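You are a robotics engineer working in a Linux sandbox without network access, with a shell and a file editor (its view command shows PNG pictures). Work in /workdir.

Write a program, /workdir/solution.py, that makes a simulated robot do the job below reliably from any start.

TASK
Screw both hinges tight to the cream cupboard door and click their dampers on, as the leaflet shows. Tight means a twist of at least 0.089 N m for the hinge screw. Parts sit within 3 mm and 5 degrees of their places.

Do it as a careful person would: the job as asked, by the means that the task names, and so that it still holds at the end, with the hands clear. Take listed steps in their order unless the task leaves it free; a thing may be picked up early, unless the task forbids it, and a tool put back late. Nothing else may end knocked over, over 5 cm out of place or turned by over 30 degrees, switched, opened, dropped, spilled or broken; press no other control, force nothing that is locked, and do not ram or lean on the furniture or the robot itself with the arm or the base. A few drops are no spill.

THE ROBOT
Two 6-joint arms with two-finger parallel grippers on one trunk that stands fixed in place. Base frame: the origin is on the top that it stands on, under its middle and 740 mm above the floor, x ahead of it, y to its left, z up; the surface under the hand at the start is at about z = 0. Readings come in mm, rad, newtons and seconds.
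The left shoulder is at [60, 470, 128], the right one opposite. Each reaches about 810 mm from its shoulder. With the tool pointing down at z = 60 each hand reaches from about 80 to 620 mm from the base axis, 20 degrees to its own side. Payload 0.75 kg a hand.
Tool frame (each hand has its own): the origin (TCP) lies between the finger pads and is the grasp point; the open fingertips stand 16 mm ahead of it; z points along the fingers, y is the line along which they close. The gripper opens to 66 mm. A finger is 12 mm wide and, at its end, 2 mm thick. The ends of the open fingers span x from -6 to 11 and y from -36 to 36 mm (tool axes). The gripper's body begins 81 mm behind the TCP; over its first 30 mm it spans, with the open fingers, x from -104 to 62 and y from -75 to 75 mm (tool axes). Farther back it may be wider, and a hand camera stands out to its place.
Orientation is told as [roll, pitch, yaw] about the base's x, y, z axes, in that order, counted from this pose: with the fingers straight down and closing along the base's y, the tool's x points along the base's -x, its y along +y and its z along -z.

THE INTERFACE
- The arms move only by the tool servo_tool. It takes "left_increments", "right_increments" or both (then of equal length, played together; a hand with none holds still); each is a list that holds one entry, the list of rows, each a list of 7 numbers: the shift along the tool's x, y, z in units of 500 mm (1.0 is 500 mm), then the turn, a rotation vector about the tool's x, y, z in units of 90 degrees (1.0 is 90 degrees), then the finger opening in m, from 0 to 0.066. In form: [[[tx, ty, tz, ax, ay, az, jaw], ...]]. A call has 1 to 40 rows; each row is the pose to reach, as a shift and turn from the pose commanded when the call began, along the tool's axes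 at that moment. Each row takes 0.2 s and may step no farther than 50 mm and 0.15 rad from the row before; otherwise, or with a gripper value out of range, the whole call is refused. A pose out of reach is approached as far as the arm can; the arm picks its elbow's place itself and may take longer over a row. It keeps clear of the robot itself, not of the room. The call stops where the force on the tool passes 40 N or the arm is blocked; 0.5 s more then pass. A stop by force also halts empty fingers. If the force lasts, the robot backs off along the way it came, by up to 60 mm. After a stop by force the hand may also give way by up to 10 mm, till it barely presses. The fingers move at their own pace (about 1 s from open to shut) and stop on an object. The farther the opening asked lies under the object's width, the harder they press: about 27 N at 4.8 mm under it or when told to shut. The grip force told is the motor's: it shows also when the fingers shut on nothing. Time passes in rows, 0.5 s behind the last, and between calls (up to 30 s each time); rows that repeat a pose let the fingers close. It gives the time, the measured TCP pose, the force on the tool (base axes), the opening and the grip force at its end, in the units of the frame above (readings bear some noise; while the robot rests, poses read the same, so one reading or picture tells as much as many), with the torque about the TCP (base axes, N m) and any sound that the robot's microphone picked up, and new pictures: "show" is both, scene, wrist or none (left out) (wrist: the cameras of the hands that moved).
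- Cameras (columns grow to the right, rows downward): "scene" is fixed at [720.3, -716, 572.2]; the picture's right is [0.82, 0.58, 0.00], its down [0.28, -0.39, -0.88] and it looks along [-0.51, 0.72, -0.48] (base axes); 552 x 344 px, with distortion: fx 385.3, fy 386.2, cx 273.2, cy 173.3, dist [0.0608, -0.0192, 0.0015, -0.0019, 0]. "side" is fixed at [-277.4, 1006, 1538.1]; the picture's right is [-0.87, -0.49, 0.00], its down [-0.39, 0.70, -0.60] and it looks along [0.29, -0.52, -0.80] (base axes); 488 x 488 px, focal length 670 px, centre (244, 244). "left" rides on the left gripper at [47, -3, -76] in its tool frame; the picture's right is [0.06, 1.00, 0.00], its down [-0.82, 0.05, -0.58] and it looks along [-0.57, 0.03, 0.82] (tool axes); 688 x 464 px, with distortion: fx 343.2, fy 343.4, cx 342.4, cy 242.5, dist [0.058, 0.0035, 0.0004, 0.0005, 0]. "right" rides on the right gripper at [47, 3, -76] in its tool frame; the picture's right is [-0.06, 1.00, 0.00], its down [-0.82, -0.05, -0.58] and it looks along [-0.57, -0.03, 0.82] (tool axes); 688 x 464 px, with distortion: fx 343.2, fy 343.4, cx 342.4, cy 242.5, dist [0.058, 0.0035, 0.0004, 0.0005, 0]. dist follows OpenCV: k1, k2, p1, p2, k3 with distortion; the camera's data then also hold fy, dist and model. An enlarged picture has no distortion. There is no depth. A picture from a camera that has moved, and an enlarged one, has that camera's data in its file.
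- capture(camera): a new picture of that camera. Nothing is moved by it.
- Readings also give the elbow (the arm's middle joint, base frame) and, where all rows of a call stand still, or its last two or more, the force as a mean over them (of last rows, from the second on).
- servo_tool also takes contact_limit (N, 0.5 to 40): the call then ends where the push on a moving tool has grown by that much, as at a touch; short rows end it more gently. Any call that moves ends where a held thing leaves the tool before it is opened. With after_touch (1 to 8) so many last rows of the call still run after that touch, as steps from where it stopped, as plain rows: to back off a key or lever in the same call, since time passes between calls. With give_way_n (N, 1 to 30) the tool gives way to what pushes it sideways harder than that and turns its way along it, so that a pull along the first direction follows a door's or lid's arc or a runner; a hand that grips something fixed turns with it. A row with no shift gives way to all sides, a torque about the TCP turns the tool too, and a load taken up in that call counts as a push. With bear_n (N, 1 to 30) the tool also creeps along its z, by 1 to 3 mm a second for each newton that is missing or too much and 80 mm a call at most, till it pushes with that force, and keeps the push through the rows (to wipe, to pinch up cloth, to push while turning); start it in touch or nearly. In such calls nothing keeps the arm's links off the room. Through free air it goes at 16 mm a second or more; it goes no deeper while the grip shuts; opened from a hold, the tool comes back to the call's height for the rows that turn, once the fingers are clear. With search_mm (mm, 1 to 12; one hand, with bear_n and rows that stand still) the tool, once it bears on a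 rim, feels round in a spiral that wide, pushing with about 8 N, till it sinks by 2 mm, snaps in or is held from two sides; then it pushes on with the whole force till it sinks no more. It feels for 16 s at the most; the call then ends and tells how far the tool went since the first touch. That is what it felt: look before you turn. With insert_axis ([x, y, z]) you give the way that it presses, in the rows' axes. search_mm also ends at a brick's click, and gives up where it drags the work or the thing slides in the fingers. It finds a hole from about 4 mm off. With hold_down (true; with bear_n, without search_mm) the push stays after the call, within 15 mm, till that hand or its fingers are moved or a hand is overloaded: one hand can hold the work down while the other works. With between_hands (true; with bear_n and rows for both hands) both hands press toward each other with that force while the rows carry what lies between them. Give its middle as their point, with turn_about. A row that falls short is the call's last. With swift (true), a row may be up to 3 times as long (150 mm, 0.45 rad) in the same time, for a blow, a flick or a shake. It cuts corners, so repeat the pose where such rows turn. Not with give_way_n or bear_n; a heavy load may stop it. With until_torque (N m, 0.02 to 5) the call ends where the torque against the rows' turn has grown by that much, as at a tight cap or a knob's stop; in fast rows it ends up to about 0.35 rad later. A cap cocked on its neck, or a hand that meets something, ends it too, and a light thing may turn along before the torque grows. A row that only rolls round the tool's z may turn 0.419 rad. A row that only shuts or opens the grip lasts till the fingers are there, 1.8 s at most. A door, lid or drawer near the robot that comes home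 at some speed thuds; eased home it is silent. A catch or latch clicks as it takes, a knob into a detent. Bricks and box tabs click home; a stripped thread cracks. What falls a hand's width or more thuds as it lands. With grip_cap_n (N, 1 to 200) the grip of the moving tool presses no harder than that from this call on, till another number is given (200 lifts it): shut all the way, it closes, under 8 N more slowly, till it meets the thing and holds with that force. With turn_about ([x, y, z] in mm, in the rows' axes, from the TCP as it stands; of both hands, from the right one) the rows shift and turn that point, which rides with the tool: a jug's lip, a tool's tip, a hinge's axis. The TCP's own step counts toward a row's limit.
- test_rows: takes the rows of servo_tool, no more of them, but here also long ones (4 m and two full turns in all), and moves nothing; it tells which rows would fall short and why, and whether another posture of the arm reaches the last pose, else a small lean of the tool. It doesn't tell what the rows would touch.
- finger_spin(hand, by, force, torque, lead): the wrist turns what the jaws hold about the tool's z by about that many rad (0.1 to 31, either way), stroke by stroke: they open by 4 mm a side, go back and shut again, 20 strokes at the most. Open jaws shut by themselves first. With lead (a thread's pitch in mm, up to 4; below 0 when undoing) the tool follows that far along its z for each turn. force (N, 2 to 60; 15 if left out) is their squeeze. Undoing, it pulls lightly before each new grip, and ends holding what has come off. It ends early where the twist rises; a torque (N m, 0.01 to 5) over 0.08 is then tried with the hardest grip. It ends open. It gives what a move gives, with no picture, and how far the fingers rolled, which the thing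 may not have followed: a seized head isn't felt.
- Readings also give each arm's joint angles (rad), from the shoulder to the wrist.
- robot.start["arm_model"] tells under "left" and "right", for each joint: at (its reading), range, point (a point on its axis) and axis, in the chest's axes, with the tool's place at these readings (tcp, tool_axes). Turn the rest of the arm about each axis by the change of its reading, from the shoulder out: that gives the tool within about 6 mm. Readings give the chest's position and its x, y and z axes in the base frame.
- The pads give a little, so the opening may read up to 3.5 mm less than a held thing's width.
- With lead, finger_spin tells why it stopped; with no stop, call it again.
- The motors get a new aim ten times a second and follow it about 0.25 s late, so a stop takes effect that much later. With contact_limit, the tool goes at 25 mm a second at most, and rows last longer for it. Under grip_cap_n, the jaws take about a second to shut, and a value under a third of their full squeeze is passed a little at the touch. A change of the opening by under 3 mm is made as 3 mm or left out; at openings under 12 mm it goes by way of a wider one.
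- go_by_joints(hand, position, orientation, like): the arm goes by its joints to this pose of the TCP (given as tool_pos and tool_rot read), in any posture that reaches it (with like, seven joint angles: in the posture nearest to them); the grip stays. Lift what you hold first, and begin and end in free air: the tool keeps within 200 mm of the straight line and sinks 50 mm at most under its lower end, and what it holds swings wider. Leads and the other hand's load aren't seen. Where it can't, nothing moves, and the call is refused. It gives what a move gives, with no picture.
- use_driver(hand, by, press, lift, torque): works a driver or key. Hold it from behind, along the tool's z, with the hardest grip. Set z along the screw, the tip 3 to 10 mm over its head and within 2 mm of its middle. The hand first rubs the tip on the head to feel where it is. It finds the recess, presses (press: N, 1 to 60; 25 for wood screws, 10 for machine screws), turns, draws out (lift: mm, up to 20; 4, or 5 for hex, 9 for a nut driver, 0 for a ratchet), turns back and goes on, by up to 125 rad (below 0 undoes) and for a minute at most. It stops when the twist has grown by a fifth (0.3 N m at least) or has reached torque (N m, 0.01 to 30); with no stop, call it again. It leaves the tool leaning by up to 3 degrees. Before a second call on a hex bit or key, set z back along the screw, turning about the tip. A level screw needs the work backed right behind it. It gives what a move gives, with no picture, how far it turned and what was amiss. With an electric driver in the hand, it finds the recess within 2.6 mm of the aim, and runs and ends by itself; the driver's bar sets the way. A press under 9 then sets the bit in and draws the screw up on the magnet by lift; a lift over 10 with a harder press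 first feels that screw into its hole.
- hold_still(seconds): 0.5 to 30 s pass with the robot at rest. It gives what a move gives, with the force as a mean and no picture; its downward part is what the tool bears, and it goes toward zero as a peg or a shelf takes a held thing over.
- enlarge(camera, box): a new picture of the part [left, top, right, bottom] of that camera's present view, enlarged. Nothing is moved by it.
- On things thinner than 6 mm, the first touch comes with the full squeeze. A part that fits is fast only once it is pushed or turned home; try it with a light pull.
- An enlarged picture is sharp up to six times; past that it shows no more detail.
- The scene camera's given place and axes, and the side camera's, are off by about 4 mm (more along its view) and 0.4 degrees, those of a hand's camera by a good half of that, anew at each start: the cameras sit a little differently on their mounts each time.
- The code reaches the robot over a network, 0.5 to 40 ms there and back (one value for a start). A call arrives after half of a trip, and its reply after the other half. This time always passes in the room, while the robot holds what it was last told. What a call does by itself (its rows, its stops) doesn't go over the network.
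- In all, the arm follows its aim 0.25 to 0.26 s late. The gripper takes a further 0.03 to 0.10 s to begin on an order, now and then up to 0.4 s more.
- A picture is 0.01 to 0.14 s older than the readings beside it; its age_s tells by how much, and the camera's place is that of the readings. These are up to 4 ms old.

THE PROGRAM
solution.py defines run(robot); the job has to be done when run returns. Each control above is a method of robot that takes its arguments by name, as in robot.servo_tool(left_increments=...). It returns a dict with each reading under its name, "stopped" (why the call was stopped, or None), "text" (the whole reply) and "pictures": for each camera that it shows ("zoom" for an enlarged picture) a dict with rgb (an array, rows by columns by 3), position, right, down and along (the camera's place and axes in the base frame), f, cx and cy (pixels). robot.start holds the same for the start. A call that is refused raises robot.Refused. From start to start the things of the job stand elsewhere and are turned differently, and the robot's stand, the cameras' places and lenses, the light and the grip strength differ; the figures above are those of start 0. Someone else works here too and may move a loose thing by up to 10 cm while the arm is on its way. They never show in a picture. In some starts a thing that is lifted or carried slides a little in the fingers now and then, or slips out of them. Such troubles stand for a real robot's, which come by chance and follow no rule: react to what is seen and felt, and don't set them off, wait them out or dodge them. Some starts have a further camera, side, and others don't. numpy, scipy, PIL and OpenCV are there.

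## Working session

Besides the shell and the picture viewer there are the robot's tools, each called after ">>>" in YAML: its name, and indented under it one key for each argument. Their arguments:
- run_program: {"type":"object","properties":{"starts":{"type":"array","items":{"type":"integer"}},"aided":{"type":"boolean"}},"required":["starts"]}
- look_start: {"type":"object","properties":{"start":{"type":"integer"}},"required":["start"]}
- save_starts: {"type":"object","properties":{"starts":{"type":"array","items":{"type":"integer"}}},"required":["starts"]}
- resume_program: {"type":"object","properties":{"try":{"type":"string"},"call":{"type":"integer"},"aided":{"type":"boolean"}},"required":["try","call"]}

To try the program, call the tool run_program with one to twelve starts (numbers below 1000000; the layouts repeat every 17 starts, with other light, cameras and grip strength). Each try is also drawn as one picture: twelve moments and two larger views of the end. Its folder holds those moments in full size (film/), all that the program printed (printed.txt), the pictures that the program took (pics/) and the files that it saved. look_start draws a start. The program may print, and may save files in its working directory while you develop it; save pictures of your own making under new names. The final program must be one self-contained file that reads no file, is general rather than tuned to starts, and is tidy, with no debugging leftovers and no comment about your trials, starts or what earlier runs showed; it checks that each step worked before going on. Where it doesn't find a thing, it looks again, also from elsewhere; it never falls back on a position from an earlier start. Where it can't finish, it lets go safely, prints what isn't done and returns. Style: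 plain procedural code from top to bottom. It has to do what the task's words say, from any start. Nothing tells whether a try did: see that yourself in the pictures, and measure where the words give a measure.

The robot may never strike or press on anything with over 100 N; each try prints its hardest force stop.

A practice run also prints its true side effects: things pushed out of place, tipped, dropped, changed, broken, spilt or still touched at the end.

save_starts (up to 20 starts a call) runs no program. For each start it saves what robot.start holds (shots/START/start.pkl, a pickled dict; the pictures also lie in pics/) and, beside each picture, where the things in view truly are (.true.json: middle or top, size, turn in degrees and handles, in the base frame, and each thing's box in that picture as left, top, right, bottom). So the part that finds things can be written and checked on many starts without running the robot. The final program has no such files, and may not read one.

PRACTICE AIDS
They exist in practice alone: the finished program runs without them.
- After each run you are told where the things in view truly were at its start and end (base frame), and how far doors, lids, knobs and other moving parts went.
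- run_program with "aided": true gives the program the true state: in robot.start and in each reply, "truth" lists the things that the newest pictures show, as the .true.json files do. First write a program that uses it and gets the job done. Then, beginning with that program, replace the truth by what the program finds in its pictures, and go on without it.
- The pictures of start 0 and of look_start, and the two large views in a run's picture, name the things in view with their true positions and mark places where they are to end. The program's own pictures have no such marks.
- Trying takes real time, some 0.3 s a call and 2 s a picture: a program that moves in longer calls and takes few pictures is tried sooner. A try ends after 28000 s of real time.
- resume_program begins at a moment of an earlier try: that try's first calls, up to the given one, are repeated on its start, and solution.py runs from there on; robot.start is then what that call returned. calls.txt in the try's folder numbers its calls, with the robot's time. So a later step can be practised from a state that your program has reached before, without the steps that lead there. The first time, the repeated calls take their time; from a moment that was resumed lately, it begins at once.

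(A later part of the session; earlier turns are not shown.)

```bash
cd /workdir && cat src/h_handle.py
```

```text
# ---------------------------------------------------------------- choosing grips

APPROACH = 40.0         # the height over a grip from which a hand looks at it
BY_HINGES = np.any([footprint(bore + shell(*box), 20) for bore in BORES for box in HINGE['boxes']], axis=0)


def crowding(job, arm, tool, jaw):
    """How awkward this pose is for the hand, by its joints and the things about; infinite if it can't be taken."""
    q, raised = joints_for(arm, tool), joints_for(arm, shifted(tool, UP * APPROACH))
    if not (within_range(q, 0.09) and within_range(raised, 0.06)) or abs(q - raised).max() > 0.6:
        return np.inf
    hand = dict(arm, jaw=jaw, load=None)
    points = body_points(hand, q)
    finger_ends = norm(points - tool[:3, 3], axis=1) < jaw / 2 + 25
    depths = job['heights'][cell_of(points)] - points[:, 2]
    room = elbow_room(hand, q, points, shoulder_of(arm['other'])[None])
    if (depths[~finger_ends].max() > -3 or np.any(room + TIGHT < 0)
            or np.any(points[:, 2] < np.maximum(job['tall'], FLOOR)[cell_of(points)] - 3)):
        return np.inf
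    near_misses = np.clip(job['padded'][cell_of(points)] + 6 - points[:, 2], 0, 10)[~finger_ends]
    limits = np.r_[q - LOWEST, HIGHEST - q, abs(q[4]) - 0.2]
    near_failures = sum(np.exp(-(norm(q - failure) / 0.25) ** 2) for failure in arm['failures'])
    return (0.01 * np.maximum(depths[finger_ends], 0).sum() + 0.02 * near_misses.sum() + 0.4 * max(4 - room[0], 0)
            + 20 * np.maximum(0.3 - limits, 0).sum() + 0.3 * abs(q[3]) + 6 * near_failures)


def screw_view_cost(job, arm, tool, slot):
    """How ill this pose suits lining a screw up. The hand has to see the hole, and leave the other one a side view."""
    eye, hole = apply(tool, arm['mount'][:3, 3]) + UP * SCREW['lead_in'], apply(slot, SCREW_HOLE)
    if eye[2] <= slot[2, 3] + 18 or not in_sight(job, eye, hole):
        return np.inf
    toward_other = direction((eye - hole)[:2]) @ direction((shoulder_of(arm['other']) - hole)[:2])
    return 10 * max(toward_other - 0.7, 0) + 8 * max(0.9 - joints_for(arm, tool)[4], 0)


def best_place(job, arm, kind, grip, slot):
    """The cost and pose of the easiest way in which the arm can set a part into a slot with this grip."""
    ways = [(np.inf, None)]
    for place in (slot @ pose(rotation=about_z(angle)) for angle in kind['turns']):
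        cost = screw_view_cost(job, arm, place @ grip, slot) if kind is SCREW else 0
        if cost < np.inf:
            ways.append((cost + crowding(job, arm, place @ grip, kind['opening']), place))
    return min(ways, key=lambda way: way[0])


def list_ways(job, kind, slots):
    """For each arm and grip that can fill one of the slots, the earlier the better: cost, arm, grip and slot."""
    ways = []
    for arm, (rank, grip) in itertools.product(job['arms'].values(), enumerate(kind['grips'])):
        costs = [best_place(job, arm, kind, grip, slot)[0] + 10 * order for order, slot in enumerate(slots)]
        if min(costs) < np.inf:
            ways.append((min(costs) + 0.7 * rank, arm, grip, int(np.argmin(costs))))
    return ways


def direct_way(job, kind, frame, ways):
    """The cheapest of the ways for a part that lies at this pose."""
    ways = [(cost + crowding(job, arm, frame @ grip, kind['opening']), arm, grip, slot)
            for cost, arm, grip, slot in ways]
    return min([(np.inf, None, None, None)] + ways, key=lambda way: way[0])


def relay_way(job, kind, frame, takers, ways, rest):
    """Cost, arm, grip and a free spot where one of the takers can lay the part down, to be fitted in one of the ways.

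    Without ways any spot will do.
    """
    free = ~BY_HINGES & (widened(job['occupied'] | ~job['bench'], 18 + kind['size'] / 10) == 0)
    cells, best = CELLS[free], (np.inf, None, None, None)
    nearness = np.exp(-norm(cells - middle_of(kind, frame), axis=1) / (3 * kind['size'] + 60))
    found = 0
    for place in job['random'].choice(cells, 1500, p=nearness / nearness.sum()) if len(cells) and takers else []:
        spot = resting(place, job['random'].uniform(-np.pi, np.pi), rest)
        if not free[cell_of(apply(spot, kind['hull']))].all():
            continue
        cost = norm((spot - frame)[:3, 3]) / 100 + FLOOR[cell_of(place)] / 4
        if ways is not None:
            cost += direct_way(job, kind, spot, ways)[0]
        for first_cost, arm, grip in takers if cost < np.inf else []:
            total = cost + first_cost + crowding(job, arm, spot @ grip, kind['opening'])
            best = min(best, (total, arm, grip, spot), key=lambda way: way[0])
        found += cost < np.inf and best[0] < np.inf
        if found > 40:
            break
    return best


def skewed(frame, grip, angle):
    """A grip on a lying part, turned about the vertical. The fingers turn the part into line as they shut."""
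    return inverse(frame) @ swivelled(pose(), apply(frame @ grip, [0, 0, 13]), about_z(angle)) @ frame @ grip


def list_takers(job, kind, frame):
    """The easiest ways to take up a part that lies at this pose, whatever comes after: cost, arm and grip."""
    holds = [(0.3 * rank + 15 * skew ** 2, skewed(frame, hold, skew + reverse))
             for rank, hold in enumerate(kind['grips'])
             for skew in kind['skews'] for reverse in (0, np.pi)]
    takers = [(crowding(job, arm, frame @ hold, kind['opening']) + cost, arm, hold)
              for arm in job['arms'].values() for cost, hold in holds]
    return sorted((taker for taker in takers if taker[0] < np.inf), key=lambda taker: taker[0])[:8]


def choose_way(job, kind, frame, ways):
    """The arm and grip for a loose part, and the slot that it goes to; no slot if it has to be laid down first."""
    cost, arm, grip, index = direct_way(job, kind, frame, ways)
    if cost < min([way[0] for way in ways] + [np.inf]) + 6:
        return arm, grip, index
    relay = relay_way(job, kind, frame, list_takers(job, kind, frame), ways, kind['rests'][0])
    return (arm, grip, index) if cost <= relay[0] + 1 else (relay[1], relay[2], None)


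# ---------------------------------------------------------------- picking up and laying down


def holding(arm):
    return arm['load'] is not None and abs(arm['width'] - arm['load']['width']) < 1.5 + 0.08 * arm['load']['width']


def load_now(arm):
    return tool_now(arm) @ arm['held']


def find_load(picture, arm, model):
    """Measures in a picture of the hand's own camera how the load sits in the fingers. False if it doesn't show."""
    kind, frame = arm['load'], load_now(arm)
    if is_screw(kind) and picture is not None:
        picture = roughened(picture, frame[:3, 3])
    frames = [frame @ slip for slip in kind['slips']]
    found = match(picture, model, frames, 6, 0.5 * kind['grain'], kind['slack'], tool_now(arm)[:3, :3])
    if found is not None:
        arm['held'] = inverse(tool_now(arm)) @ (aligned(found[:3, 3], found[:3, 2], frame) if is_screw(kind) else found)
    return found is not None


def check_grip(robot, arm):
    """Whether the load is still in the fingers and shows there; notes how it sits."""
    if not holding(arm):
        return False
    kind = arm['load']
    picture = zoom(robot, arm, middle_of(kind, load_now(arm)), 0.55 * kind['size'] + 4)
    return find_load(picture, arm, kind['model'])


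def let_go(robot, arm, height=APPROACH):
    """Opens the fingers without a jerk and takes the hand up and away."""
    opening, arm['load'], arm['weight'] = arm['load']['opening'], None, 0.0
    relax(robot, arm)
    set_jaw(robot, arm, opening)
    rise(robot, arm, height, 8)


def approach(robot, job, arm, kind, frame, grip):
    """Takes the open hand over a part that was seen at this pose. Gives its pose as seen from there, or None."""
    ready_to_look(arm)
    above = joints_for(arm, shifted(frame @ grip, UP * APPROACH))
    if not is_clear(arm, above, widened(job['tall'], 6), other_points(arm)):
        set_jaw(robot, arm, kind['opening'])
    if not travel(robot, job, arm, above):
        return None
    middle = middle_of(kind, frame)
    frames = [swivelled(pose(), middle, about_z(step * yaw_step(kind))) @ frame for step in range(-4, 5)]
    return find_lying(zoom(robot, arm, middle, 0.55 * kind['size'] + 12), kind, frames, 12, 0.7 * kind['grain'])


def pick(robot, job, arm, kind, frame, grip):
    """Takes up the part under the hand. False if the grip fails."""
    arm['jaw'], above = kind['opening'], 6 + kind['lead_in'] / 2
    goal = shifted(frame @ grip, UP * above)
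    plunge = hover(robot, arm, goal, [0, 0, 12], 0.4 + kind['accuracy'], above + kind['touch'])
    skew = wrap(2 * (heading((frame @ grip)[:3, 1]) - heading((frame @ kind['grips'][0])[:3, 1]))) / 2
    arm['load'], arm['held'], arm['heard'] = kind, inverse(skewed(frame, grip, -skew)), ''
    if plunge and play(robot, arm, plunge):
        if arm['reply'][arm['side'] + '_ft_force'][2] > 16:       # fingers that press so hard can't slide shut
            relax(robot, arm)
        set_jaw(robot, arm, 0)
    if not holding(arm):
        let_go(robot, arm)
        return False
    mark(job, kind, frame, False)
    rise(robot, arm, 28, 6)
    check_grip(robot, arm)
    return True


def carry(robot, job, arm, place):
    """Takes the load to a pose and measures its grip there."""
    goal = joints_for(arm, place @ inverse(arm['held']))
    return holding(arm) and travel(robot, job, arm, goal) and check_grip(robot, arm)


def free_spot(job, arm, ways):
    """A pose on the bench for the load: lying ready to be fitted, else lying in any way, else just as it is held."""
    kind, frame = arm['load'], load_now(arm)
    as_held = pose(-UP * (kind['hull'] @ frame[2, :3]).min(), frame[:3, :3])
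    for rest, wanted in ((kind['rests'][0], ways), (kind['rests'][0], None), (as_held, None)):
        spot = relay_way(job, kind, frame, [(0, arm, inverse(arm['held']))], wanted, rest)[3]
        if spot is not None:
            return spot
    return None


def lay_down(robot, job, arm, ways):
    """Lays the load on a free spot from which it can be fitted. Gives its pose there, or None if it was lost."""
    kind, spot = arm['load'], None
    for _ in range(4):
        if holding(arm):
            spot = free_spot(job, arm, ways)
        if spot is not None and holding(arm):
            carry(robot, job, arm, shifted(spot, UP * 25))
            if norm(gap(spot, load_now(arm))[:2]) < 20 + 0.2 * kind['size']:
                break
        spot = None
    if holding(arm):
        if spot is None or not within_range(joints_for(arm, spot @ inverse(arm['held'])), 0.0):
            points = body_points(arm, arm['q'])
            spot = shifted(load_now(arm), -UP * (points[:, 2] - np.maximum(FLOOR, job['tall'])[cell_of(points)]).min())
        slide(robot, arm, shifted(spot @ inverse(arm['held']), -UP * 2.5), 6)
    placed = holding(arm)
    let_go(robot, arm, APPROACH if placed else 5)
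    if placed:
        mark(job, kind, spot, True)
    return spot if placed else None


# ---------------------------------------------------------------- fitting parts

FINGERTIPS = np.array([2.0, 0.0, 16.0])
SCREW_HOLE = np.array([0, 0, -9.8])         # the hole in the flange, from under the head of a screw that stands in it


def line_up(robot, arm, place, depth):
    """Holds the load's nose right over its place. Gives the aims that take it a depth past that place, or None."""
    kind = arm['load']
    goal = shifted(place, UP * kind['lead_in']) @ inverse(arm['held'])
    return hover(robot, arm, goal, apply(arm['held'], kind['nose']), kind['accuracy'], kind['lead_in'] + depth)


def nose_miss(arm, place):
    return apply(load_now(arm), arm['load']['nose']) - apply(place, arm['load']['nose'])


def can_place(job, arm, place):
    """Whether the hand can take its load to this pose, as that now sits in the fingers."""
    return crowding(job, arm, place @ inverse(arm['held']), arm['load']['opening']) < np.inf


def press_till_snap(robot, arm, point, forces):
    """Pushes a point of the tool down harder and harder till something is heard to snap in."""
    aim = arm['aim']
    for force in forces:
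        aims = [aim + strain(arm, arm['q'], -UP * push, point) for push in (force - 2, force, force)]
        if 'snap' in arm['heard'] or not play(robot, arm, aims):
            break
    return 'snap' in arm['heard']


def bring_over(robot, job, arm, slot):
    """Carries the load to a little over a slot. Gives the pose that it is to take there, or None."""
    cost, place = best_place(job, arm, arm['load'], inverse(arm['held']), slot)
    if cost < np.inf and carry(robot, job, arm, shifted(place, UP * (16 + arm['load']['lead_in']))):
        return place
    return None


def set_in(robot, job, arm, slot, forces):
    """Lowers the load into a slot, a little off the middle if it stays out. The fingers stay shut."""
    kind = arm['load']
    for offset in probes(1.3):
        for _ in range(3):
            if not can_place(job, arm, slot):
                return False
            plunge, before = line_up(robot, arm, shifted(slot, offset), 3.5), nose_miss(arm, slot)
            if not plunge or not check_grip(robot, arm):
                return False
            if norm(nose_miss(arm, slot) - before) < 2 * kind['accuracy']:
                break
        play(robot, arm, plunge)
        snapped = press_till_snap(robot, arm, apply(arm['held'], kind['nose']), forces)
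        if snapped or holding(arm) and nose_miss(arm, slot)[2] < 2.8:
            return True
        rise(robot, arm, kind['lead_in'], 5)
        if not check_grip(robot, arm):
            return False
    return False


def seen_near(robot, arm, kind, slot):
    """The pose of a part at or near its slot, as the hand over it sees it, or None."""
    set_jaw(robot, arm, 66)
    picture = zoom(robot, arm, middle_of(kind, slot), 0.55 * kind['size'] + 10)
    return match(picture, kind['model'], [slot], 6, 0.6 * kind['grain'], [2, 2, 2, 0.06, 0.06, 0.06])


def is_in(frame, slot):
    return frame is not None and norm(gap(slot, frame)[:3]) < 3 and norm(gap(slot, frame)[3:]) < 0.07


def fit_hinge(robot, job, arm, slot):
    """Sets the held hinge into its bore and lets go. True if it then lies flat in it."""
    if bring_over(robot, job, arm, slot) is None or not set_in(robot, job, arm, slot, []):
        return False
    let_go(robot, arm)
    return is_in(seen_near(robot, arm, HINGE, slot), slot)


def post_watcher(robot, job, watcher, target, first_eye):
    """Takes a hand to where its camera sees a target from low down, across the line of sight of a first eye."""
    first = heading(target - first_eye)
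    ready_to_look(watcher)
    headings = first + np.outer([-1, 1], np.arange(0.7, 2.5, 0.1)).ravel()
    posts = watch_posts(job, watcher, target, (160, 280), (0.7, 1.2), headings)
    posts.sort(key=lambda post: 0.02 * effort(watcher, post[0]) + 0.5 * abs(post[1][2])
               - abs(np.sin(heading(post[1]) - first)))
    return any(travel(robot, job, watcher, q) for q, _ in posts[:4])


def sight_screw(robot, arm, hole):
    """Measures the held screw against its hole with both hands' cameras. Gives the hand that can't see, or None."""
    watcher = arm['other']
    own, side = (zoom(robot, viewer, hole[:3, 3] + UP * 9, 19) for viewer in (arm, watcher))
    if not register(own, arm, screw_hole_model, hole, 4, 0.3) or not find_load(own, arm, screw_model):
        return arm
    if not register(side, watcher, screw_hole_model, hole, 4, 0.3):
        return watcher
    frame, side = load_now(arm), without_fingers(roughened(side, hole[:3, 3]), arm)
    frames = [swivelled(frame, [0, 0, -8], about_y(pitch)) for pitch in np.arange(-6, 7) * 0.08]
    again = match(side, shank_model, frames, 6, 0.3, [1, 1, 1, 0.05, 0.05, 0.05])
    if again is None:
        return watcher
    arm['held'] = inverse(tool_now(arm)) @ placed_by_two_views(side, again, own, frame, -SCREW_LENGTH)
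    return None


def push_screw_in(robot, job, arm, place):
    """Lines the held screw up with its hole and pushes it in. False if the hand has to go about it in another way."""
    hole, blind, misses = pose(apply(place, SCREW_HOLE)), arm['other'], 0
    for attempt in range(10):
        if misses > 2 or not holding(arm) or not can_place(job, arm, place):
            break
        if blind is arm['other'] and not post_watcher(robot, job, blind, hole[:3, 3], camera_now(arm)[:3, 3]):
            break
        plunge = line_up(robot, arm, place, 3)
        if not plunge:
            break
        blind = sight_screw(robot, arm, hole)
        misses += blind is not None
        upright = load_now(arm)[2, 2] > np.cos(0.1)
        if blind is None and upright and norm(nose_miss(arm, place)[:2]) < 0.45 + 0.05 * attempt:
            play(robot, arm, plunge[:-1])
            if holding(arm) and find_load(zoom(robot, arm, place[:3, 3], 15), arm, started_model):
                miss = gap(load_now(arm), place)
                if miss[2] < 1.5 and norm(miss[:2]) < 2:
                    return play(robot, arm, plunge[-1:])
            rise(robot, arm, SCREW['lead_in'] + 3, 5)
            check_grip(robot, arm)
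    rise(robot, arm, 12, 5)
    return False


def screw_stands(robot, arm, slot):
    """Whether the hand's camera shows a screw upright in a slot."""
    picture = zoom(robot, arm, slot[:3, 3], 15)
    for view in [] if picture is None else [roughened(picture, slot[:3, 3]), picture]:
        frame = match(view, started_model, [slot], 3, 0.3, [1, 1, 1, 0.1, 0.1, 0.1])
        if frame is not None and frame[2, 2] > np.cos(0.2):
            return True
    return False


def start_screw(robot, job, arm, slot):
    """Stands the held screw in its hole while the other hand watches, and lets go. True if it stays standing."""
    for _ in range(3):
        place = bring_over(robot, job, arm, slot) if park(robot, job, arm['other']) else None
        if place is None:
            break
        if push_screw_in(robot, job, arm, place) or not holding(arm):
            let_go(robot, arm)
            return screw_stands(robot, arm['other'], slot)
        arm['failures'].append(joints_for(arm, place @ inverse(arm['held'])))
    return False


def click_damper_on(robot, job, arm, slot):
    """Presses the held damper onto its hinge, with the fingertips if the grip is too weak. True if it snaps in."""
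    arm['heard'] = ''
    if bring_over(robot, job, arm, slot) is None or not set_in(robot, job, arm, slot, (6, 10, 14, 18)):
        return False
    grip = slot @ inverse(arm['held'])
    let_go(robot, arm)
    if 'snap' not in arm['heard'] and is_in(seen_near(robot, arm, DAMPER, slot), slot):
        set_jaw(robot, arm, 10)
        on_top = pose(apply(slot, UP * DAMPER_TOP), grip[:3, :3]) @ pose(-FINGERTIPS)
        plunge = hover(robot, arm, shifted(on_top, UP * 8), FINGERTIPS, 1.0, 9)
        if plunge and play(robot, arm, plunge):
            press_till_snap(robot, arm, FINGERTIPS, (8, 14, 20, 25, 30))
        rise(robot, arm, APPROACH, 8)
    return 'snap' in arm['heard']


def find_again(robot, job, kind, place):
    """The pose of a part that was last known to be near this place. Without it, the map is renewed round the place."""
    frame = inspect(robot, job, kind, place, 16 + 0.4 * kind['size'])
    if frame is None:
        survey_again(robot, job, disc(place, 130 + kind['size'] / 2))
    return frame


def move_aside(robot, job, kind, frame, ways):
    """Takes a loose part up in any way and lays it on a free spot. Gives its pose after that try, or None."""
    held_as, takers = kind, list_takers(job, kind, frame)
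    if kind is SCREW and not takers:
        held_as, takers = SCREW_BY_ENDS, list_takers(job, SCREW_BY_ENDS, frame)
    if not takers:
        return None
    _, arm, grip = takers[0]
    park(robot, job, arm['other'])
    seen = approach(robot, job, arm, held_as, frame, grip)
    if seen is not None and pick(robot, job, arm, held_as, seen, grip):
        return lay_down(robot, job, arm, ways)
    arm['failures'].append(joints_for(arm, frame @ grip))
    return find_again(robot, job, kind, middle_of(kind, frame))


def install(robot, job, kind, slots, fit):
    """Fills the slots with loose parts of a kind. Gives the slots that stay empty."""
    slots, frame = list(slots), None
    job['tried'][:] = False
    for _ in range(7 * len(slots) + 6):
        frame = find_part(robot, job, kind) if slots and frame is None else frame
        if frame is None:
            break
        ways = list_ways(job, kind, slots)
        arm, grip, index = choose_way(job, kind, frame, ways)
        if arm is None:
            frame = move_aside(robot, job, kind, frame, ways) if ways else None
            continue
        park(robot, job, arm['other'])
        seen = approach(robot, job, arm, kind, frame, grip)
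        if seen is not None and crowding(job, arm, seen @ grip, kind['opening']) == np.inf:
            frame = seen
        elif seen is None or not pick(robot, job, arm, kind, seen, grip):
            arm['failures'].append(joints_for(arm, frame @ grip))
            frame = find_again(robot, job, kind, middle_of(kind, frame))
        elif index is not None and fit(robot, job, arm, slots[index]):
            mark_fitted(job, kind, slots.pop(index))
            frame = None
        else:
            frame = lay_down(robot, job, arm, ways) if arm['load'] else None
            if frame is None:
                frame = find_again(robot, job, kind, middle_of(kind, load_now(arm)))
    return slots


def clear_away(robot, job, kind, slots):
    """Lays those loose parts of a kind elsewhere that no hand could get at once the hinges are in."""
    job['tried'] = ~BY_HINGES
    for _ in range(8):
        place = hint(job, kind)
        if place is None:
            break
        frame = inspect(robot, job, kind, place, 8 + 0.4 * kind['size'])
        in_the_way = frame is not None and BY_HINGES[cell_of(middle_of(kind, frame))]
        if not in_the_way or move_aside(robot, job, kind, frame, list_ways(job, kind, slots)) is None:
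            job['tried'] |= disc(place, kind['patch'])
```

```bash
cd /workdir && cat src/[a-z]_*.py > solution.py && cp solution.py final_v3.py && python3 lint.py 120 v | tail -3 && python3 -c "import ast,sys;ast.parse(open('solution.py').read());print('ok')" && grep -n -i -E "truth|open\(|pickle|debug|start [0-9]|trial" solution.py | head; wc solution.py
```

```text
unused in screw_hole_model {'_eye'}
unused in block_hole_model {'_eye'}
long 0
ok
  2333  14424 110522 solution.py
```

>>> run_program:
  starts: [600,601,602,603,604,605,606,607,608,609,610,611]

```text
start 600: the program ran to its end; ended at 2542 s after 1040 calls; force stops 0; side effects: none; picture: runs/071_start600/film.png
truly, at the start (base frame, mm): cup hinge middle [214.0, 296.0, 11.0], turned 169.0 degrees; cup hinge middle [135.0, 137.0, 11.0], turned 73.0 degrees; hinge damper middle [425.0, 251.0, 9.0], turned 12.0 degrees; hinge damper middle [524.0, 212.0, 9.0], turned -145.0 degrees; electric cross screwdriver middle [396.0, -319.0, 159.0], turned -82.0 degrees; way bar (green end pushed in: it drives in; red: o middle [392.0, -320.0, 108.0], slid to 5.0 (shut -5.0, open 5.0); cupboard door middle [430.0, -20.0, 9.0], turned -90.0 degrees; electric cross screwdriver shaft middle [397.0, -319.0, 55.0], turned to 0.0 degrees (shut 0.0, open 360.0); cross screwdriver middle [409.0, -402.0, 101.0], turned -82.0 degrees; tool block middle [403.0, -361.0, 35.0], turned -82.0 degrees; leaflet middle [689.0, -42.0, 133.0], turned -90.0 degrees
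truly, at the end (base frame, mm): cup hinge middle [295.0, 80.0, 22.0], turned -90.0 degrees; cup hinge middle [294.0, -120.0, 22.0], turned -90.0 degrees; hinge damper middle [285.0, -120.0, 40.0], turned -90.0 degrees; hinge screw middle [335.0, -96.0, 14.0], turned -15.0 degrees; hinge damper middle [286.0, 80.0, 40.0], turned -90.0 degrees; hinge screw middle [336.0, 104.0, 14.0], turned -103.0 degrees; electric cross screwdriver middle [396.0, -320.0, 159.0], turned -84.0 degrees; cross screwdriver middle [409.0, -402.0, 101.0], turned -82.0 degrees; way bar (green end pushed in: it drives in; red: o middle [392.0, -321.0, 108.0], slid to 5.0 (shut -5.0, open 5.0); electric cross screwdriver shaft middle [398.0, -320.0, 55.0], turned to -9263.9 degrees (shut 0.0, open 360.0); tool block middle [403.0, -361.0, 35.0], turned -82.0 degrees; cupboard door middle [430.0, -20.0, 9.0], turned -90.0 degrees
truly, parts that move: way bar (green end pushed in: it drives in; red: o slides from -5 (shut) to 5 (open) mm: 5 at the start, 5 to 5 on the way, 5 at the end; electric cross screwdriver shaft turns from 0 (shut) to 360 (open) degrees: 0 at the start, -9263.9 to 0 on the way, -9263.9 at the end
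Not done: 1 screws to tighten

start 601: the program ran to its end; ended at 1277 s after 564 calls; force stops 0; side effects: none; picture: runs/071_start601/film.png
truly, at the start (base frame, mm): cup hinge middle [524.0, 346.0, 11.0], turned -81.0 degrees; cup hinge middle [234.0, 77.0, 11.0], turned 119.0 degrees; hinge damper middle [221.0, 215.0, 9.0], turned 54.0 degrees; hinge screw middle [215.0, -134.0, 3.0], turned -92.0 degrees; hinge damper middle [490.0, 447.0, 9.0], turned 102.0 degrees; hinge screw middle [177.0, -38.0, 4.0], turned -159.0 degrees; hinge screw middle [89.0, -168.0, 3.0], turned 180.0 degrees; cupboard door middle [430.0, 30.0, 9.0], turned -90.0 degrees; electric cross screwdriver middle [466.0, -263.0, 159.0], turned -100.0 degrees; way bar (green end pushed in: it drives in; red: o middle [462.0, -262.0, 108.0], slid to 5.0 (shut -5.0, open 5.0); cross screwdriver middle [452.0, -346.0, 101.0], turned -100.0 degrees; tool block middle [460.0, -306.0, 35.0], turned -100.0 degrees; leaflet middle [707.0, 92.0, 133.0], turned -90.0 degrees
truly, at the end (base frame, mm): cup hinge middle [294.0, -70.0, 22.0], turned -90.0 degrees; cup hinge middle [294.0, 130.0, 22.0], turned -89.0 degrees; hinge damper middle [286.0, -70.0, 40.0], turned -90.0 degrees; hinge screw middle [335.0, 154.0, 14.0], turned -95.0 degrees; hinge screw middle [335.0, -94.0, 14.0], turned 23.0 degrees; hinge damper middle [286.0, 130.0, 40.0], turned -89.0 degrees; hinge screw middle [335.0, -46.0, 14.0], turned -76.0 degrees; hinge screw middle [335.0, 106.0, 14.0], turned -172.0 degrees; cross screwdriver middle [452.0, -346.0, 101.0], turned -100.0 degrees; electric cross screwdriver middle [465.0, -262.0, 159.0], turned -98.0 degrees; way bar (green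 end pushed in: it drives in; red: o middle [461.0, -262.0, 108.0], slid to 5.0 (shut -5.0, open 5.0); cupboard door middle [430.0, 30.0, 9.0], turned -90.0 degrees; tool block middle [459.0, -306.0, 35.0], turned -100.0 degrees; electric cross screwdriver shaft middle [467.0, -263.0, 55.0], turned to -8882.2 degrees (shut 0.0, open 360.0)
truly, parts that move: way bar (green end pushed in: it drives in; red: o slides from -5 (shut) to 5 (open) mm: 5 at the start, 5 to 5 on the way, 5 at the end; electric cross screwdriver shaft turns from 0 (shut) to 360 (open) degrees: 0 at the start, -8882.2 to 0 on the way, -8882.2 at the end
Both hinges are screwed tight and both dampers are on.

start 602: the program ran to its end; ended at 1682 s after 760 calls; force stops 0; side effects: none; picture: runs/071_start602/film.png
truly, at the start (base frame, mm): cup hinge middle [402.0, 313.0, 11.0], turned 87.0 degrees; cup hinge middle [231.0, 185.0, 11.0], turned 29.0 degrees; hinge damper middle [620.0, 364.0, 9.0], turned 138.0 degrees; hinge screw middle [415.0, -276.0, 3.0], turned -28.0 degrees; hinge damper middle [551.0, 219.0, 9.0], turned -26.0 degrees; cupboard door middle [430.0, -20.0, 9.0], turned -90.0 degrees; electric cross screwdriver middle [504.0, -284.0, 159.0], turned -91.0 degrees; tool block middle [504.0, -327.0, 35.0], turned -91.0 degrees; cross screwdriver middle [504.0, -369.0, 101.0], turned -91.0 degrees; leaflet middle [696.0, -16.0, 133.0], turned -89.0 degrees
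truly, at the end (base frame, mm): cup hinge middle [294.0, -120.0, 22.0], turned -89.0 degrees; cup hinge middle [295.0, 80.0, 22.0], turned -89.0 degrees; hinge damper middle [286.0, -120.0, 40.0], turned -90.0 degrees; hinge damper middle [286.0, 80.0, 40.0], turned -90.0 degrees; hinge screw middle [335.0, -144.0, 14.0], turned -173.0 degrees; hinge screw middle [336.0, -96.0, 14.0], turned -166.0 degrees; cross screwdriver middle [504.0, -369.0, 101.0], turned -91.0 degrees; electric cross screwdriver middle [502.0, -284.0, 159.0], turned -81.0 degrees; way bar (green end pushed in: it drives in; red: o middle [498.0, -285.0, 108.0], slid to 5.0 (shut -5.0, open 5.0); cupboard door middle [430.0, -20.0, 9.0], turned -90.0 degrees; tool block middle [504.0, -328.0, 35.0], turned -91.0 degrees; electric cross screwdriver shaft middle [505.0, -285.0, 55.0], turned to -8893.3 degrees (shut 0.0, open 360.0)
truly, parts that move: way bar (green end pushed in: it drives in; red: o slides from -5 (shut) to 5 (open) mm: 5 at the start, 5 to 5 on the way, 5 at the end; electric cross screwdriver shaft turns from 0 (shut) to 360 (open) degrees: 0 at the start, -8893.3 to 0 on the way, -8893.3 at the end
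Both hinges are screwed tight and both dampers are on.

start 603: the program ran to its end; ended at 1272 s after 578 calls; force stops 0; side effects: none; picture: runs/071_start603/film.png
truly, at the start (base frame, mm): cup hinge middle [270.0, 455.0, 11.0], turned -154.0 degrees; cup hinge middle [183.0, 222.0, 11.0], turned -106.0 degrees; hinge damper middle [410.0, 414.0, 9.0], turned 142.0 degrees; hinge damper middle [200.0, 60.0, 9.0], turned -13.0 degrees; electric cross screwdriver middle [470.0, -308.0, 159.0], turned -125.0 degrees; cupboard door middle [430.0, -20.0, 9.0], turned -90.0 degrees; way bar (green end pushed in: it drives in; red: o middle [466.0, -306.0, 108.0], slid to 5.0 (shut -5.0, open 5.0); electric cross screwdriver shaft middle [470.0, -309.0, 55.0], turned to 0.0 degrees (shut 0.0, open 360.0); cross screwdriver middle [423.0, -378.0, 101.0], turned -125.0 degrees; tool block middle [446.0, -344.0, 35.0], turned -125.0 degrees; leaflet middle [694.0, -41.0, 133.0], turned -90.0 degrees
truly, at the end (base frame, mm): cup hinge middle [294.0, -121.0, 22.0], turned -90.0 degrees; cup hinge middle [294.0, 79.0, 22.0], turned -90.0 degrees; hinge damper middle [286.0, 79.0, 40.0], turned -90.0 degrees; hinge screw middle [335.0, 55.0, 14.0], turned -100.0 degrees; hinge screw middle [336.0, -97.0, 14.0], turned -39.0 degrees; hinge damper middle [286.0, -121.0, 40.0], turned -90.0 degrees; hinge screw middle [336.0, -145.0, 14.0], turned -34.0 degrees; cross screwdriver middle [423.0, -378.0, 101.0], turned -125.0 degrees; electric cross screwdriver middle [470.0, -307.0, 159.0], turned -118.0 degrees; way bar (green end pushed in: it drives in; red: o middle [466.0, -305.0, 108.0], slid to 5.0 (shut -5.0, open 5.0); tool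 block middle [446.0, -344.0, 35.0], turned -125.0 degrees; electric cross screwdriver shaft middle [470.0, -308.0, 55.0], turned to -9076.6 degrees (shut 0.0, open 360.0); cupboard door middle [430.0, -20.0, 9.0], turned -90.0 degrees
truly, parts that move: way bar (green end pushed in: it drives in; red: o slides from -5 (shut) to 5 (open) mm: 5 at the start, 5 to 5 on the way, 5 at the end; electric cross screwdriver shaft turns from 0 (shut) to 360 (open) degrees: 0 at the start, -9076.6 to 0 on the way, -9076.6 at the end
Both hinges are screwed tight and both dampers are on.

start 604: the program ran to its end; ended at 1656 s after 753 calls; force stops 0; side effects: none; picture: runs/071_start604/film.png
truly, at the start (base frame, mm): cup hinge middle [269.0, 404.0, 11.0], turned 38.0 degrees; cup hinge middle [288.0, 233.0, 15.0], turned -73.0 degrees; hinge damper middle [504.0, 347.0, 9.0], turned 18.0 degrees; hinge screw middle [143.0, -173.0, 3.0], turned 77.0 degrees; hinge screw middle [192.0, -168.0, 3.0], turned -101.0 degrees; hinge damper middle [412.0, 225.0, 9.0], turned 0.0 degrees; hinge screw middle [313.0, -326.0, 3.0], turned -57.0 degrees; hinge screw middle [347.0, -470.0, 3.0], turned -101.0 degrees; electric cross screwdriver middle [412.0, -288.0, 159.0], turned -62.0 degrees; cupboard door middle [430.0, -20.0, 9.0], turned -90.0 degrees; way bar (green end pushed in: it drives in; red: o middle [408.0, -290.0, 108.0], slid to 5.0 (shut -5.0, open 5.0); electric cross screwdriver shaft middle [413.0, -288.0, 55.0], turned to 0.0 degrees (shut 0.0, open 360.0); cross screwdriver middle [453.0, -361.0, 101.0], turned -62.0 degrees; tool block middle [433.0, -325.0, 35.0], turned -62.0 degrees; leaflet middle [692.0, -6.0,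 133.0], turned -90.0 degrees
truly, at the end (base frame, mm): cup hinge middle [295.0, -120.0, 22.0], turned -89.0 degrees; cup hinge middle [295.0, 80.0, 22.0], turned -89.0 degrees; hinge damper middle [286.0, 80.0, 40.0], turned -90.0 degrees; hinge screw middle [336.0, -96.0, 14.0], turned 155.0 degrees; hinge damper middle [286.0, -120.0, 40.0], turned -90.0 degrees; hinge screw middle [336.0, 104.0, 14.0], turned -142.0 degrees; hinge screw middle [336.0, 56.0, 14.0], turned -61.0 degrees; electric cross screwdriver middle [414.0, -287.0, 159.0], turned -61.0 degrees; cross screwdriver middle [453.0, -361.0, 101.0], turned -61.0 degrees; way bar (green end pushed in: it drives in; red: o middle [409.0, -290.0, 109.0], slid to 5.0 (shut -5.0, open 5.0); electric cross screwdriver shaft middle [413.0, -287.0, 55.0], turned to -9166.8 degrees (shut 0.0, open 360.0); tool block middle [433.0, -325.0, 35.0], turned -61.0 degrees; cupboard door middle [430.0, -20.0, 9.0], turned -90.0 degrees
truly, parts that move: way bar (green end pushed in: it drives in; red: o slides from -5 (shut) to 5 (open) mm: 5 at the start, 5 to 5 on the way, 5 at the end; electric cross screwdriver shaft turns from 0 (shut) to 360 (open) degrees: 0 at the start, -9166.8 to 0 on the way, -9166.8 at the end
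Both hinges are screwed tight and both dampers are on.

start 605: the program ran to its end; ended at 1667 s after 773 calls; force stops 0; side effects: none; picture: runs/071_start605/film.png
truly, at the start (base frame, mm): cup hinge middle [611.0, 331.0, 11.0], turned -79.0 degrees; cup hinge middle [182.0, 23.0, 11.0], turned -176.0 degrees; hinge damper middle [323.0, 263.0, 9.0], turned 161.0 degrees; hinge screw middle [315.0, -264.0, 3.0], turned 164.0 degrees; hinge screw middle [248.0, -183.0, 3.0], turned -94.0 degrees; hinge damper middle [420.0, 224.0, 9.0], turned -57.0 degrees; hinge screw middle [194.0, -438.0, 3.0], turned -146.0 degrees; cupboard door middle [430.0, -20.0, 9.0], turned -90.0 degrees; electric cross screwdriver middle [461.0, -321.0, 159.0], turned -124.0 degrees; way bar (green end pushed in: it drives in; red: o middle [458.0, -319.0, 108.0], slid to 5.0 (shut -5.0, open 5.0); cross screwdriver middle [415.0, -391.0, 101.0], turned -124.0 degrees; electric cross screwdriver shaft middle [462.0, -322.0, 55.0], turned to 0.0 degrees (shut 0.0, open 360.0); tool block middle [438.0, -357.0, 35.0], turned -124.0 degrees; leaflet middle [707.0, -17.0, 133.0], turned -90.0 degrees
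truly, at the end (base frame, mm): cup hinge middle [294.0, 80.0, 22.0], turned -90.0 degrees; cup hinge middle [294.0, -120.0, 22.0], turned -91.0 degrees; hinge damper middle [286.0, -120.0, 40.0], turned -90.0 degrees; hinge screw middle [335.0, -96.0, 14.0], turned 29.0 degrees; hinge screw middle [335.0, 104.0, 14.0], turned 156.0 degrees; hinge damper middle [286.0, 80.0, 40.0], turned -90.0 degrees; cross screwdriver middle [414.0, -392.0, 101.0], turned -124.0 degrees; electric cross screwdriver middle [461.0, -319.0, 159.0], turned -117.0 degrees; way bar (green end pushed in: it drives in; red: o middle [457.0, -318.0, 108.0], slid to 5.0 (shut -5.0, open 5.0); tool block middle [438.0, -358.0, 35.0], turned -124.0 degrees; electric cross screwdriver shaft middle [462.0, -322.0, 55.0], turned to -8979.2 degrees (shut 0.0, open 360.0); cupboard door middle [430.0, -20.0, 9.0], turned -90.0 degrees
truly, parts that move: way bar (green end pushed in: it drives in; red: o slides from -5 (shut) to 5 (open) mm: 5 at the start, 5 to 5 on the way, 5 at the end; electric cross screwdriver shaft turns from 0 (shut) to 360 (open) degrees: 0 at the start, -8979.2 to 0 on the way, -8979.2 at the end
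Both hinges are screwed tight and both dampers are on.

start 606: the program ran to its end; ended at 1188 s after 546 calls; force stops 0; side effects: none; picture: runs/071_start606/film.png
truly, at the start (base frame, mm): cup hinge middle [288.0, 452.0, 15.0], turned -13.0 degrees; cup hinge middle [202.0, 34.0, 11.0], turned -102.0 degrees; hinge damper middle [160.0, 130.0, 9.0], turned 73.0 degrees; hinge screw middle [177.0, -87.0, 3.0], turned 152.0 degrees; hinge screw middle [207.0, -152.0, 3.0], turned 177.0 degrees; hinge damper middle [390.0, 413.0, 9.0], turned 106.0 degrees; hinge screw middle [328.0, -209.0, 3.0], turned -20.0 degrees; hinge screw middle [146.0, -38.0, 3.0], turned -88.0 degrees; electric cross screwdriver middle [448.0, -250.0, 159.0], turned -101.0 degrees; cupboard door middle [430.0, 30.0, 9.0], turned -90.0 degrees; way bar (green end pushed in: it drives in; red: o middle [444.0, -249.0, 108.0], slid to 5.0 (shut -5.0, open 5.0); cross screwdriver middle [433.0, -333.0, 101.0], turned -101.0 degrees; tool block middle [441.0, -292.0, 35.0], turned -101.0 degrees; leaflet middle [689.0, 27.0, 133.0], turned -89.0 degrees
truly, at the end (base frame, mm): cup hinge middle [295.0, -70.0, 22.0], turned -90.0 degrees; cup hinge middle [294.0, 130.0, 22.0], turned -90.0 degrees; hinge damper middle [286.0, -70.0, 40.0], turned -90.0 degrees; hinge screw middle [336.0, 153.0, 14.0], turned 64.0 degrees; hinge screw middle [336.0, 105.0, 14.0], turned -115.0 degrees; hinge damper middle [286.0, 130.0, 40.0], turned -90.0 degrees; hinge screw middle [336.0, -95.0, 14.0], turned 111.0 degrees; hinge screw middle [336.0, -47.0, 14.0], turned -45.0 degrees; cross screwdriver middle [433.0, -333.0, 101.0], turned -101.0 degrees; electric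 cross screwdriver middle [448.0, -249.0, 159.0], turned -96.0 degrees; way bar (green end pushed in: it drives in; red: o middle [443.0, -249.0, 108.0], slid to 5.0 (shut -5.0, open 5.0); cupboard door middle [430.0, 29.0, 9.0], turned -90.0 degrees; tool block middle [441.0, -292.0, 35.0], turned -101.0 degrees; electric cross screwdriver shaft middle [449.0, -250.0, 55.0], turned to -9185.5 degrees (shut 0.0, open 360.0)
truly, parts that move: way bar (green end pushed in: it drives in; red: o slides from -5 (shut) to 5 (open) mm: 5 at the start, 5 to 5 on the way, 5 at the end; electric cross screwdriver shaft turns from 0 (shut) to 360 (open) degrees: 0 at the start, -9185.5 to 0 on the way, -9185.5 at the end
Both hinges are screwed tight and both dampers are on.

start 607: the program ran to its end; ended at 1458 s after 685 calls; force stops 0; side effects: none; picture: runs/071_start607/film.png
truly, at the start (base frame, mm): cup hinge middle [277.0, 386.0, 15.0], turned -18.0 degrees; cup hinge middle [412.0, 292.0, 11.0], turned 72.0 degrees; hinge damper middle [171.0, 113.0, 9.0], turned 101.0 degrees; hinge damper middle [637.0, 281.0, 9.0], turned -37.0 degrees; hinge screw middle [143.0, -347.0, 3.0], turned -164.0 degrees; electric cross screwdriver middle [491.0, -315.0, 159.0], turned -108.0 degrees; way bar (green end pushed in: it drives in; red: o middle [486.0, -313.0, 108.0], slid to 5.0 (shut -5.0, open 5.0); cross screwdriver middle [465.0, -395.0, 101.0], turned -108.0 degrees; cupboard door middle [430.0, -20.0, 9.0], turned -90.0 degrees; tool block middle [478.0, -356.0, 35.0], turned -108.0 degrees; leaflet middle [688.0, -48.0, 133.0], turned -91.0 degrees
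truly, at the end (base frame, mm): cup hinge middle [295.0, -120.0, 22.0], turned -90.0 degrees; cup hinge middle [294.0, 80.0, 22.0], turned -91.0 degrees; hinge damper middle [286.0, -120.0, 40.0], turned -90.0 degrees; hinge damper middle [285.0, 80.0, 40.0], turned -90.0 degrees; cross screwdriver middle [466.0, -395.0, 101.0], turned -108.0 degrees; electric cross screwdriver middle [494.0, -316.0, 159.0], turned -108.0 degrees; way bar (green end pushed in: it drives in; red: o middle [488.0, -314.0, 109.0], slid to 5.0 (shut -5.0, open 5.0); tool block middle [479.0, -356.0, 35.0], turned -108.0 degrees; electric cross screwdriver shaft middle [492.0, -316.0, 55.0], turned to -8988.0 degrees (shut 0.0, open 360.0); cupboard door middle [430.0, -20.0, 9.0], turned -90.0 degrees
truly, parts that move: way bar (green end pushed in: it drives in; red: o slides from -5 (shut) to 5 (open) mm: 5 at the start, 5 to 5 on the way, 5 at the end; electric cross screwdriver shaft turns from 0 (shut) to 360 (open) degrees: 0 at the start, -8988 to 0 on the way, -8988 at the end
Both hinges are screwed tight and both dampers are on.

start 608: the program ran to its end; ended at 1476 s after 651 calls; force stops 0; side effects: none; picture: runs/071_start608/film.png
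truly, at the start (base frame, mm): cup hinge middle [171.0, 238.0, 11.0], turned -168.0 degrees; cup hinge middle [468.0, 199.0, 11.0], turned 90.0 degrees; hinge damper middle [522.0, 326.0, 9.0], turned 60.0 degrees; hinge screw middle [132.0, -362.0, 3.0], turned 173.0 degrees; hinge screw middle [161.0, -215.0, 3.0], turned -144.0 degrees; hinge damper middle [473.0, 453.0, 9.0], turned -80.0 degrees; hinge screw middle [374.0, -273.0, 3.0], turned -126.0 degrees; hinge screw middle [315.0, -367.0, 3.0], turned -73.0 degrees; electric cross screwdriver middle [501.0, -276.0, 159.0], turned -112.0 degrees; way bar (green end pushed in: it drives in; red: o middle [497.0, -275.0, 108.0], slid to 5.0 (shut -5.0, open 5.0); cupboard door middle [430.0, -20.0, 9.0], turned -90.0 degrees; electric cross screwdriver shaft middle [502.0, -277.0, 55.0], turned to 0.0 degrees (shut 0.0, open 360.0); cross screwdriver middle [471.0, -355.0, 101.0], turned -112.0 degrees; tool block middle [486.0, -316.0, 35.0], turned -112.0 degrees; leaflet middle [691.0, 108.0, 133.0], turned -87.0 degrees
truly, at the end (base frame, mm): cup hinge middle [294.0, 80.0, 22.0], turned -89.0 degrees; cup hinge middle [294.0, -120.0, 22.0], turned -90.0 degrees; hinge damper middle [286.0, 80.0, 40.0], turned -90.0 degrees; hinge damper middle [286.0, -120.0, 40.0], turned -90.0 degrees; cross screwdriver middle [471.0, -355.0, 101.0], turned -112.0 degrees; electric cross screwdriver middle [505.0, -275.0, 159.0], turned -107.0 degrees; way bar (green end pushed in: it drives in; red: o middle [499.0, -274.0, 109.0], slid to 5.0 (shut -5.0, open 5.0); cupboard door middle [430.0, -20.0, 9.0], turned -90.0 degrees; tool block middle [486.0, -316.0, 35.0], turned -112.0 degrees; electric cross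 screwdriver shaft middle [502.0, -277.0, 55.0], turned to -9161.4 degrees (shut 0.0, open 360.0)
truly, parts that move: way bar (green end pushed in: it drives in; red: o slides from -5 (shut) to 5 (open) mm: 5 at the start, 5 to 5 on the way, 5 at the end; electric cross screwdriver shaft turns from 0 (shut) to 360 (open) degrees: 0 at the start, -9161.4 to 0 on the way, -9161.4 at the end
Both hinges are screwed tight and both dampers are on.

start 609: the program ran to its end; ended at 1672 s after 797 calls; force stops 0; side effects: none; picture: runs/071_start609/film.png
truly, at the start (base frame, mm): cup hinge middle [253.0, 414.0, 11.0], turned 107.0 degrees; cup hinge middle [352.0, 266.0, 11.0], turned 166.0 degrees; hinge damper middle [465.0, 296.0, 9.0], turned 96.0 degrees; hinge screw middle [138.0, -99.0, 3.0], turned -109.0 degrees; hinge screw middle [314.0, -313.0, 3.0], turned -125.0 degrees; hinge damper middle [210.0, 102.0, 9.0], turned -85.0 degrees; hinge screw middle [233.0, -42.0, 3.0], turned 83.0 degrees; hinge screw middle [214.0, -94.0, 3.0], turned -8.0 degrees; cupboard door middle [430.0, -70.0, 9.0], turned -90.0 degrees; electric cross screwdriver middle [415.0, -404.0, 159.0], turned -110.0 degrees; way bar (green end pushed in: it drives in; red: o middle [410.0, -403.0, 108.0], slid to 5.0 (shut -5.0, open 5.0); electric cross screwdriver shaft middle [415.0, -405.0, 55.0], turned to 0.0 degrees (shut 0.0, open 360.0); leaflet middle [684.0, -159.0, 133.0], turned -87.0 degrees; tool block middle [401.0, -445.0, 35.0], turned -110.0 degrees; cross screwdriver middle [387.0, -484.0, 101.0], turned -110.0 degrees
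truly, at the end (base frame, mm): cup hinge middle [294.0, 30.0, 22.0], turned -91.0 degrees; cup hinge middle [295.0, -171.0, 22.0], turned -90.0 degrees; hinge damper middle [287.0, -171.0, 40.0], turned -90.0 degrees; hinge screw middle [336.0, -195.0, 14.0], turned 81.0 degrees; hinge damper middle [286.0, 30.0, 40.0], turned -90.0 degrees; hinge screw middle [335.0, 53.0, 14.0], turned -106.0 degrees; electric cross screwdriver middle [412.0, -407.0, 159.0], turned -113.0 degrees; cross screwdriver middle [387.0, -484.0, 101.0], turned -110.0 degrees; way bar (green end pushed in: it drives in; red: o middle [409.0, -404.0, 108.0], slid to 5.0 (shut -5.0, open 5.0); electric cross screwdriver shaft middle [415.0, -405.0, 55.0], turned to -9018.3 degrees (shut 0.0, open 360.0); tool block middle [401.0, -445.0, 35.0], turned -110.0 degrees; cupboard door middle [430.0, -70.0, 9.0], turned -90.0 degrees
truly, parts that move: way bar (green end pushed in: it drives in; red: o slides from -5 (shut) to 5 (open) mm: 5 at the start, 5 to 5 on the way, 5 at the end; electric cross screwdriver shaft turns from 0 (shut) to 360 (open) degrees: 0 at the start, -9018.3 to 0 on the way, -9018.3 at the end
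Both hinges are screwed tight and both dampers are on.

start 610: the program ran to its end; ended at 1566 s after 722 calls; force stops 0; side effects: none; picture: runs/071_start610/film.png
truly, at the start (base frame, mm): cup hinge middle [407.0, 282.0, 11.0], turned -87.0 degrees; cup hinge middle [283.0, 406.0, 15.0], turned -41.0 degrees; hinge damper middle [534.0, 288.0, 9.0], turned -148.0 degrees; hinge screw middle [319.0, -503.0, 3.0], turned -95.0 degrees; hinge damper middle [98.0, 88.0, 9.0], turned 158.0 degrees; hinge screw middle [283.0, -136.0, 3.0], turned -112.0 degrees; electric cross screwdriver middle [490.0, -330.0, 159.0], turned -120.0 degrees; way bar (green end pushed in: it drives in; red: o middle [486.0, -327.0, 108.0], slid to 5.0 (shut -5.0, open 5.0); cupboard door middle [430.0, -20.0, 9.0], turned -90.0 degrees; cross screwdriver middle [449.0, -403.0, 101.0], turned -120.0 degrees; tool block middle [470.0, -367.0, 35.0], turned -120.0 degrees; leaflet middle [701.0, 6.0, 133.0], turned -91.0 degrees
truly, at the end (base frame, mm): cup hinge middle [294.0, 80.0, 22.0], turned -91.0 degrees; cup hinge middle [295.0, -121.0, 22.0], turned -90.0 degrees; hinge damper middle [286.0, 80.0, 40.0], turned -90.0 degrees; hinge damper middle [286.0, -121.0, 40.0], turned -90.0 degrees; cross screwdriver middle [450.0, -403.0, 101.0], turned -120.0 degrees; electric cross screwdriver middle [489.0, -331.0, 159.0], turned -113.0 degrees; way bar (green end pushed in: it drives in; red: o middle [486.0, -329.0, 108.0], slid to 5.0 (shut -5.0, open 5.0); tool block middle [471.0, -367.0, 35.0], turned -120.0 degrees; electric cross screwdriver shaft middle [492.0, -331.0, 55.0], turned to -9033.0 degrees (shut 0.0, open 360.0); cupboard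 door middle [430.0, -20.0, 9.0], turned -90.0 degrees
truly, parts that move: way bar (green end pushed in: it drives in; red: o slides from -5 (shut) to 5 (open) mm: 5 at the start, 5 to 5 on the way, 5 at the end; electric cross screwdriver shaft turns from 0 (shut) to 360 (open) degrees: 0 at the start, -9033.1 to 0 on the way, -9033 at the end
Both hinges are screwed tight and both dampers are on.

start 611: the program ran to its end; ended at 1607 s after 712 calls; force stops 0; side effects: none; picture: runs/071_start611/film.png
truly, at the start (base frame, mm): cup hinge middle [238.0, 321.0, 15.0], turned 79.0 degrees; cup hinge middle [419.0, 385.0, 11.0], turned -116.0 degrees; hinge damper middle [505.0, 218.0, 9.0], turned 7.0 degrees; hinge screw middle [166.0, -133.0, 3.0], turned -178.0 degrees; hinge screw middle [145.0, -90.0, 3.0], turned -113.0 degrees; hinge damper middle [127.0, 76.0, 9.0], turned 87.0 degrees; hinge screw middle [285.0, -199.0, 9.0], turned -177.0 degrees; hinge screw middle [227.0, -191.0, 3.0], turned 43.0 degrees; electric cross screwdriver middle [382.0, -319.0, 159.0], turned -81.0 degrees; way bar (green end pushed in: it drives in; red: o middle [377.0, -320.0, 108.0], slid to 5.0 (shut -5.0, open 5.0); cupboard door middle [430.0, -20.0, 9.0], turned -90.0 degrees; cross screwdriver middle [395.0, -402.0, 101.0], turned -81.0 degrees; tool block middle [389.0, -362.0, 35.0], turned -81.0 degrees; leaflet middle [696.0, -27.0, 133.0], turned -90.0 degrees
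truly, at the end (base frame, mm): cup hinge middle [295.0, -120.0, 22.0], turned -90.0 degrees; cup hinge middle [295.0, 80.0, 22.0], turned -91.0 degrees; hinge damper middle [286.0, 80.0, 40.0], turned -90.0 degrees; hinge damper middle [287.0, -120.0, 40.0], turned -90.0 degrees; cross screwdriver middle [395.0, -402.0, 101.0], turned -81.0 degrees; electric cross screwdriver middle [380.0, -319.0, 159.0], turned -78.0 degrees; way bar (green end pushed in: it drives in; red: o middle [376.0, -320.0, 108.0], slid to 5.0 (shut -5.0, open 5.0); electric cross screwdriver shaft middle [382.0, -319.0, 55.0], turned to -8931.3 degrees (shut 0.0, open 360.0); tool block middle [389.0, -362.0, 35.0], turned -81.0 degrees; cupboard door middle [430.0, -20.0, 9.0], turned -90.0 degrees
truly, parts that move: way bar (green end pushed in: it drives in; red: o slides from -5 (shut) to 5 (open) mm: 5 at the start, 5 to 5 on the way, 5 at the end; electric cross screwdriver shaft turns from 0 (shut) to 360 (open) degrees: 0 at the start, -8931.3 to 0 on the way, -8931.3 at the end
Both hinges are screwed tight and both dampers are on.
```

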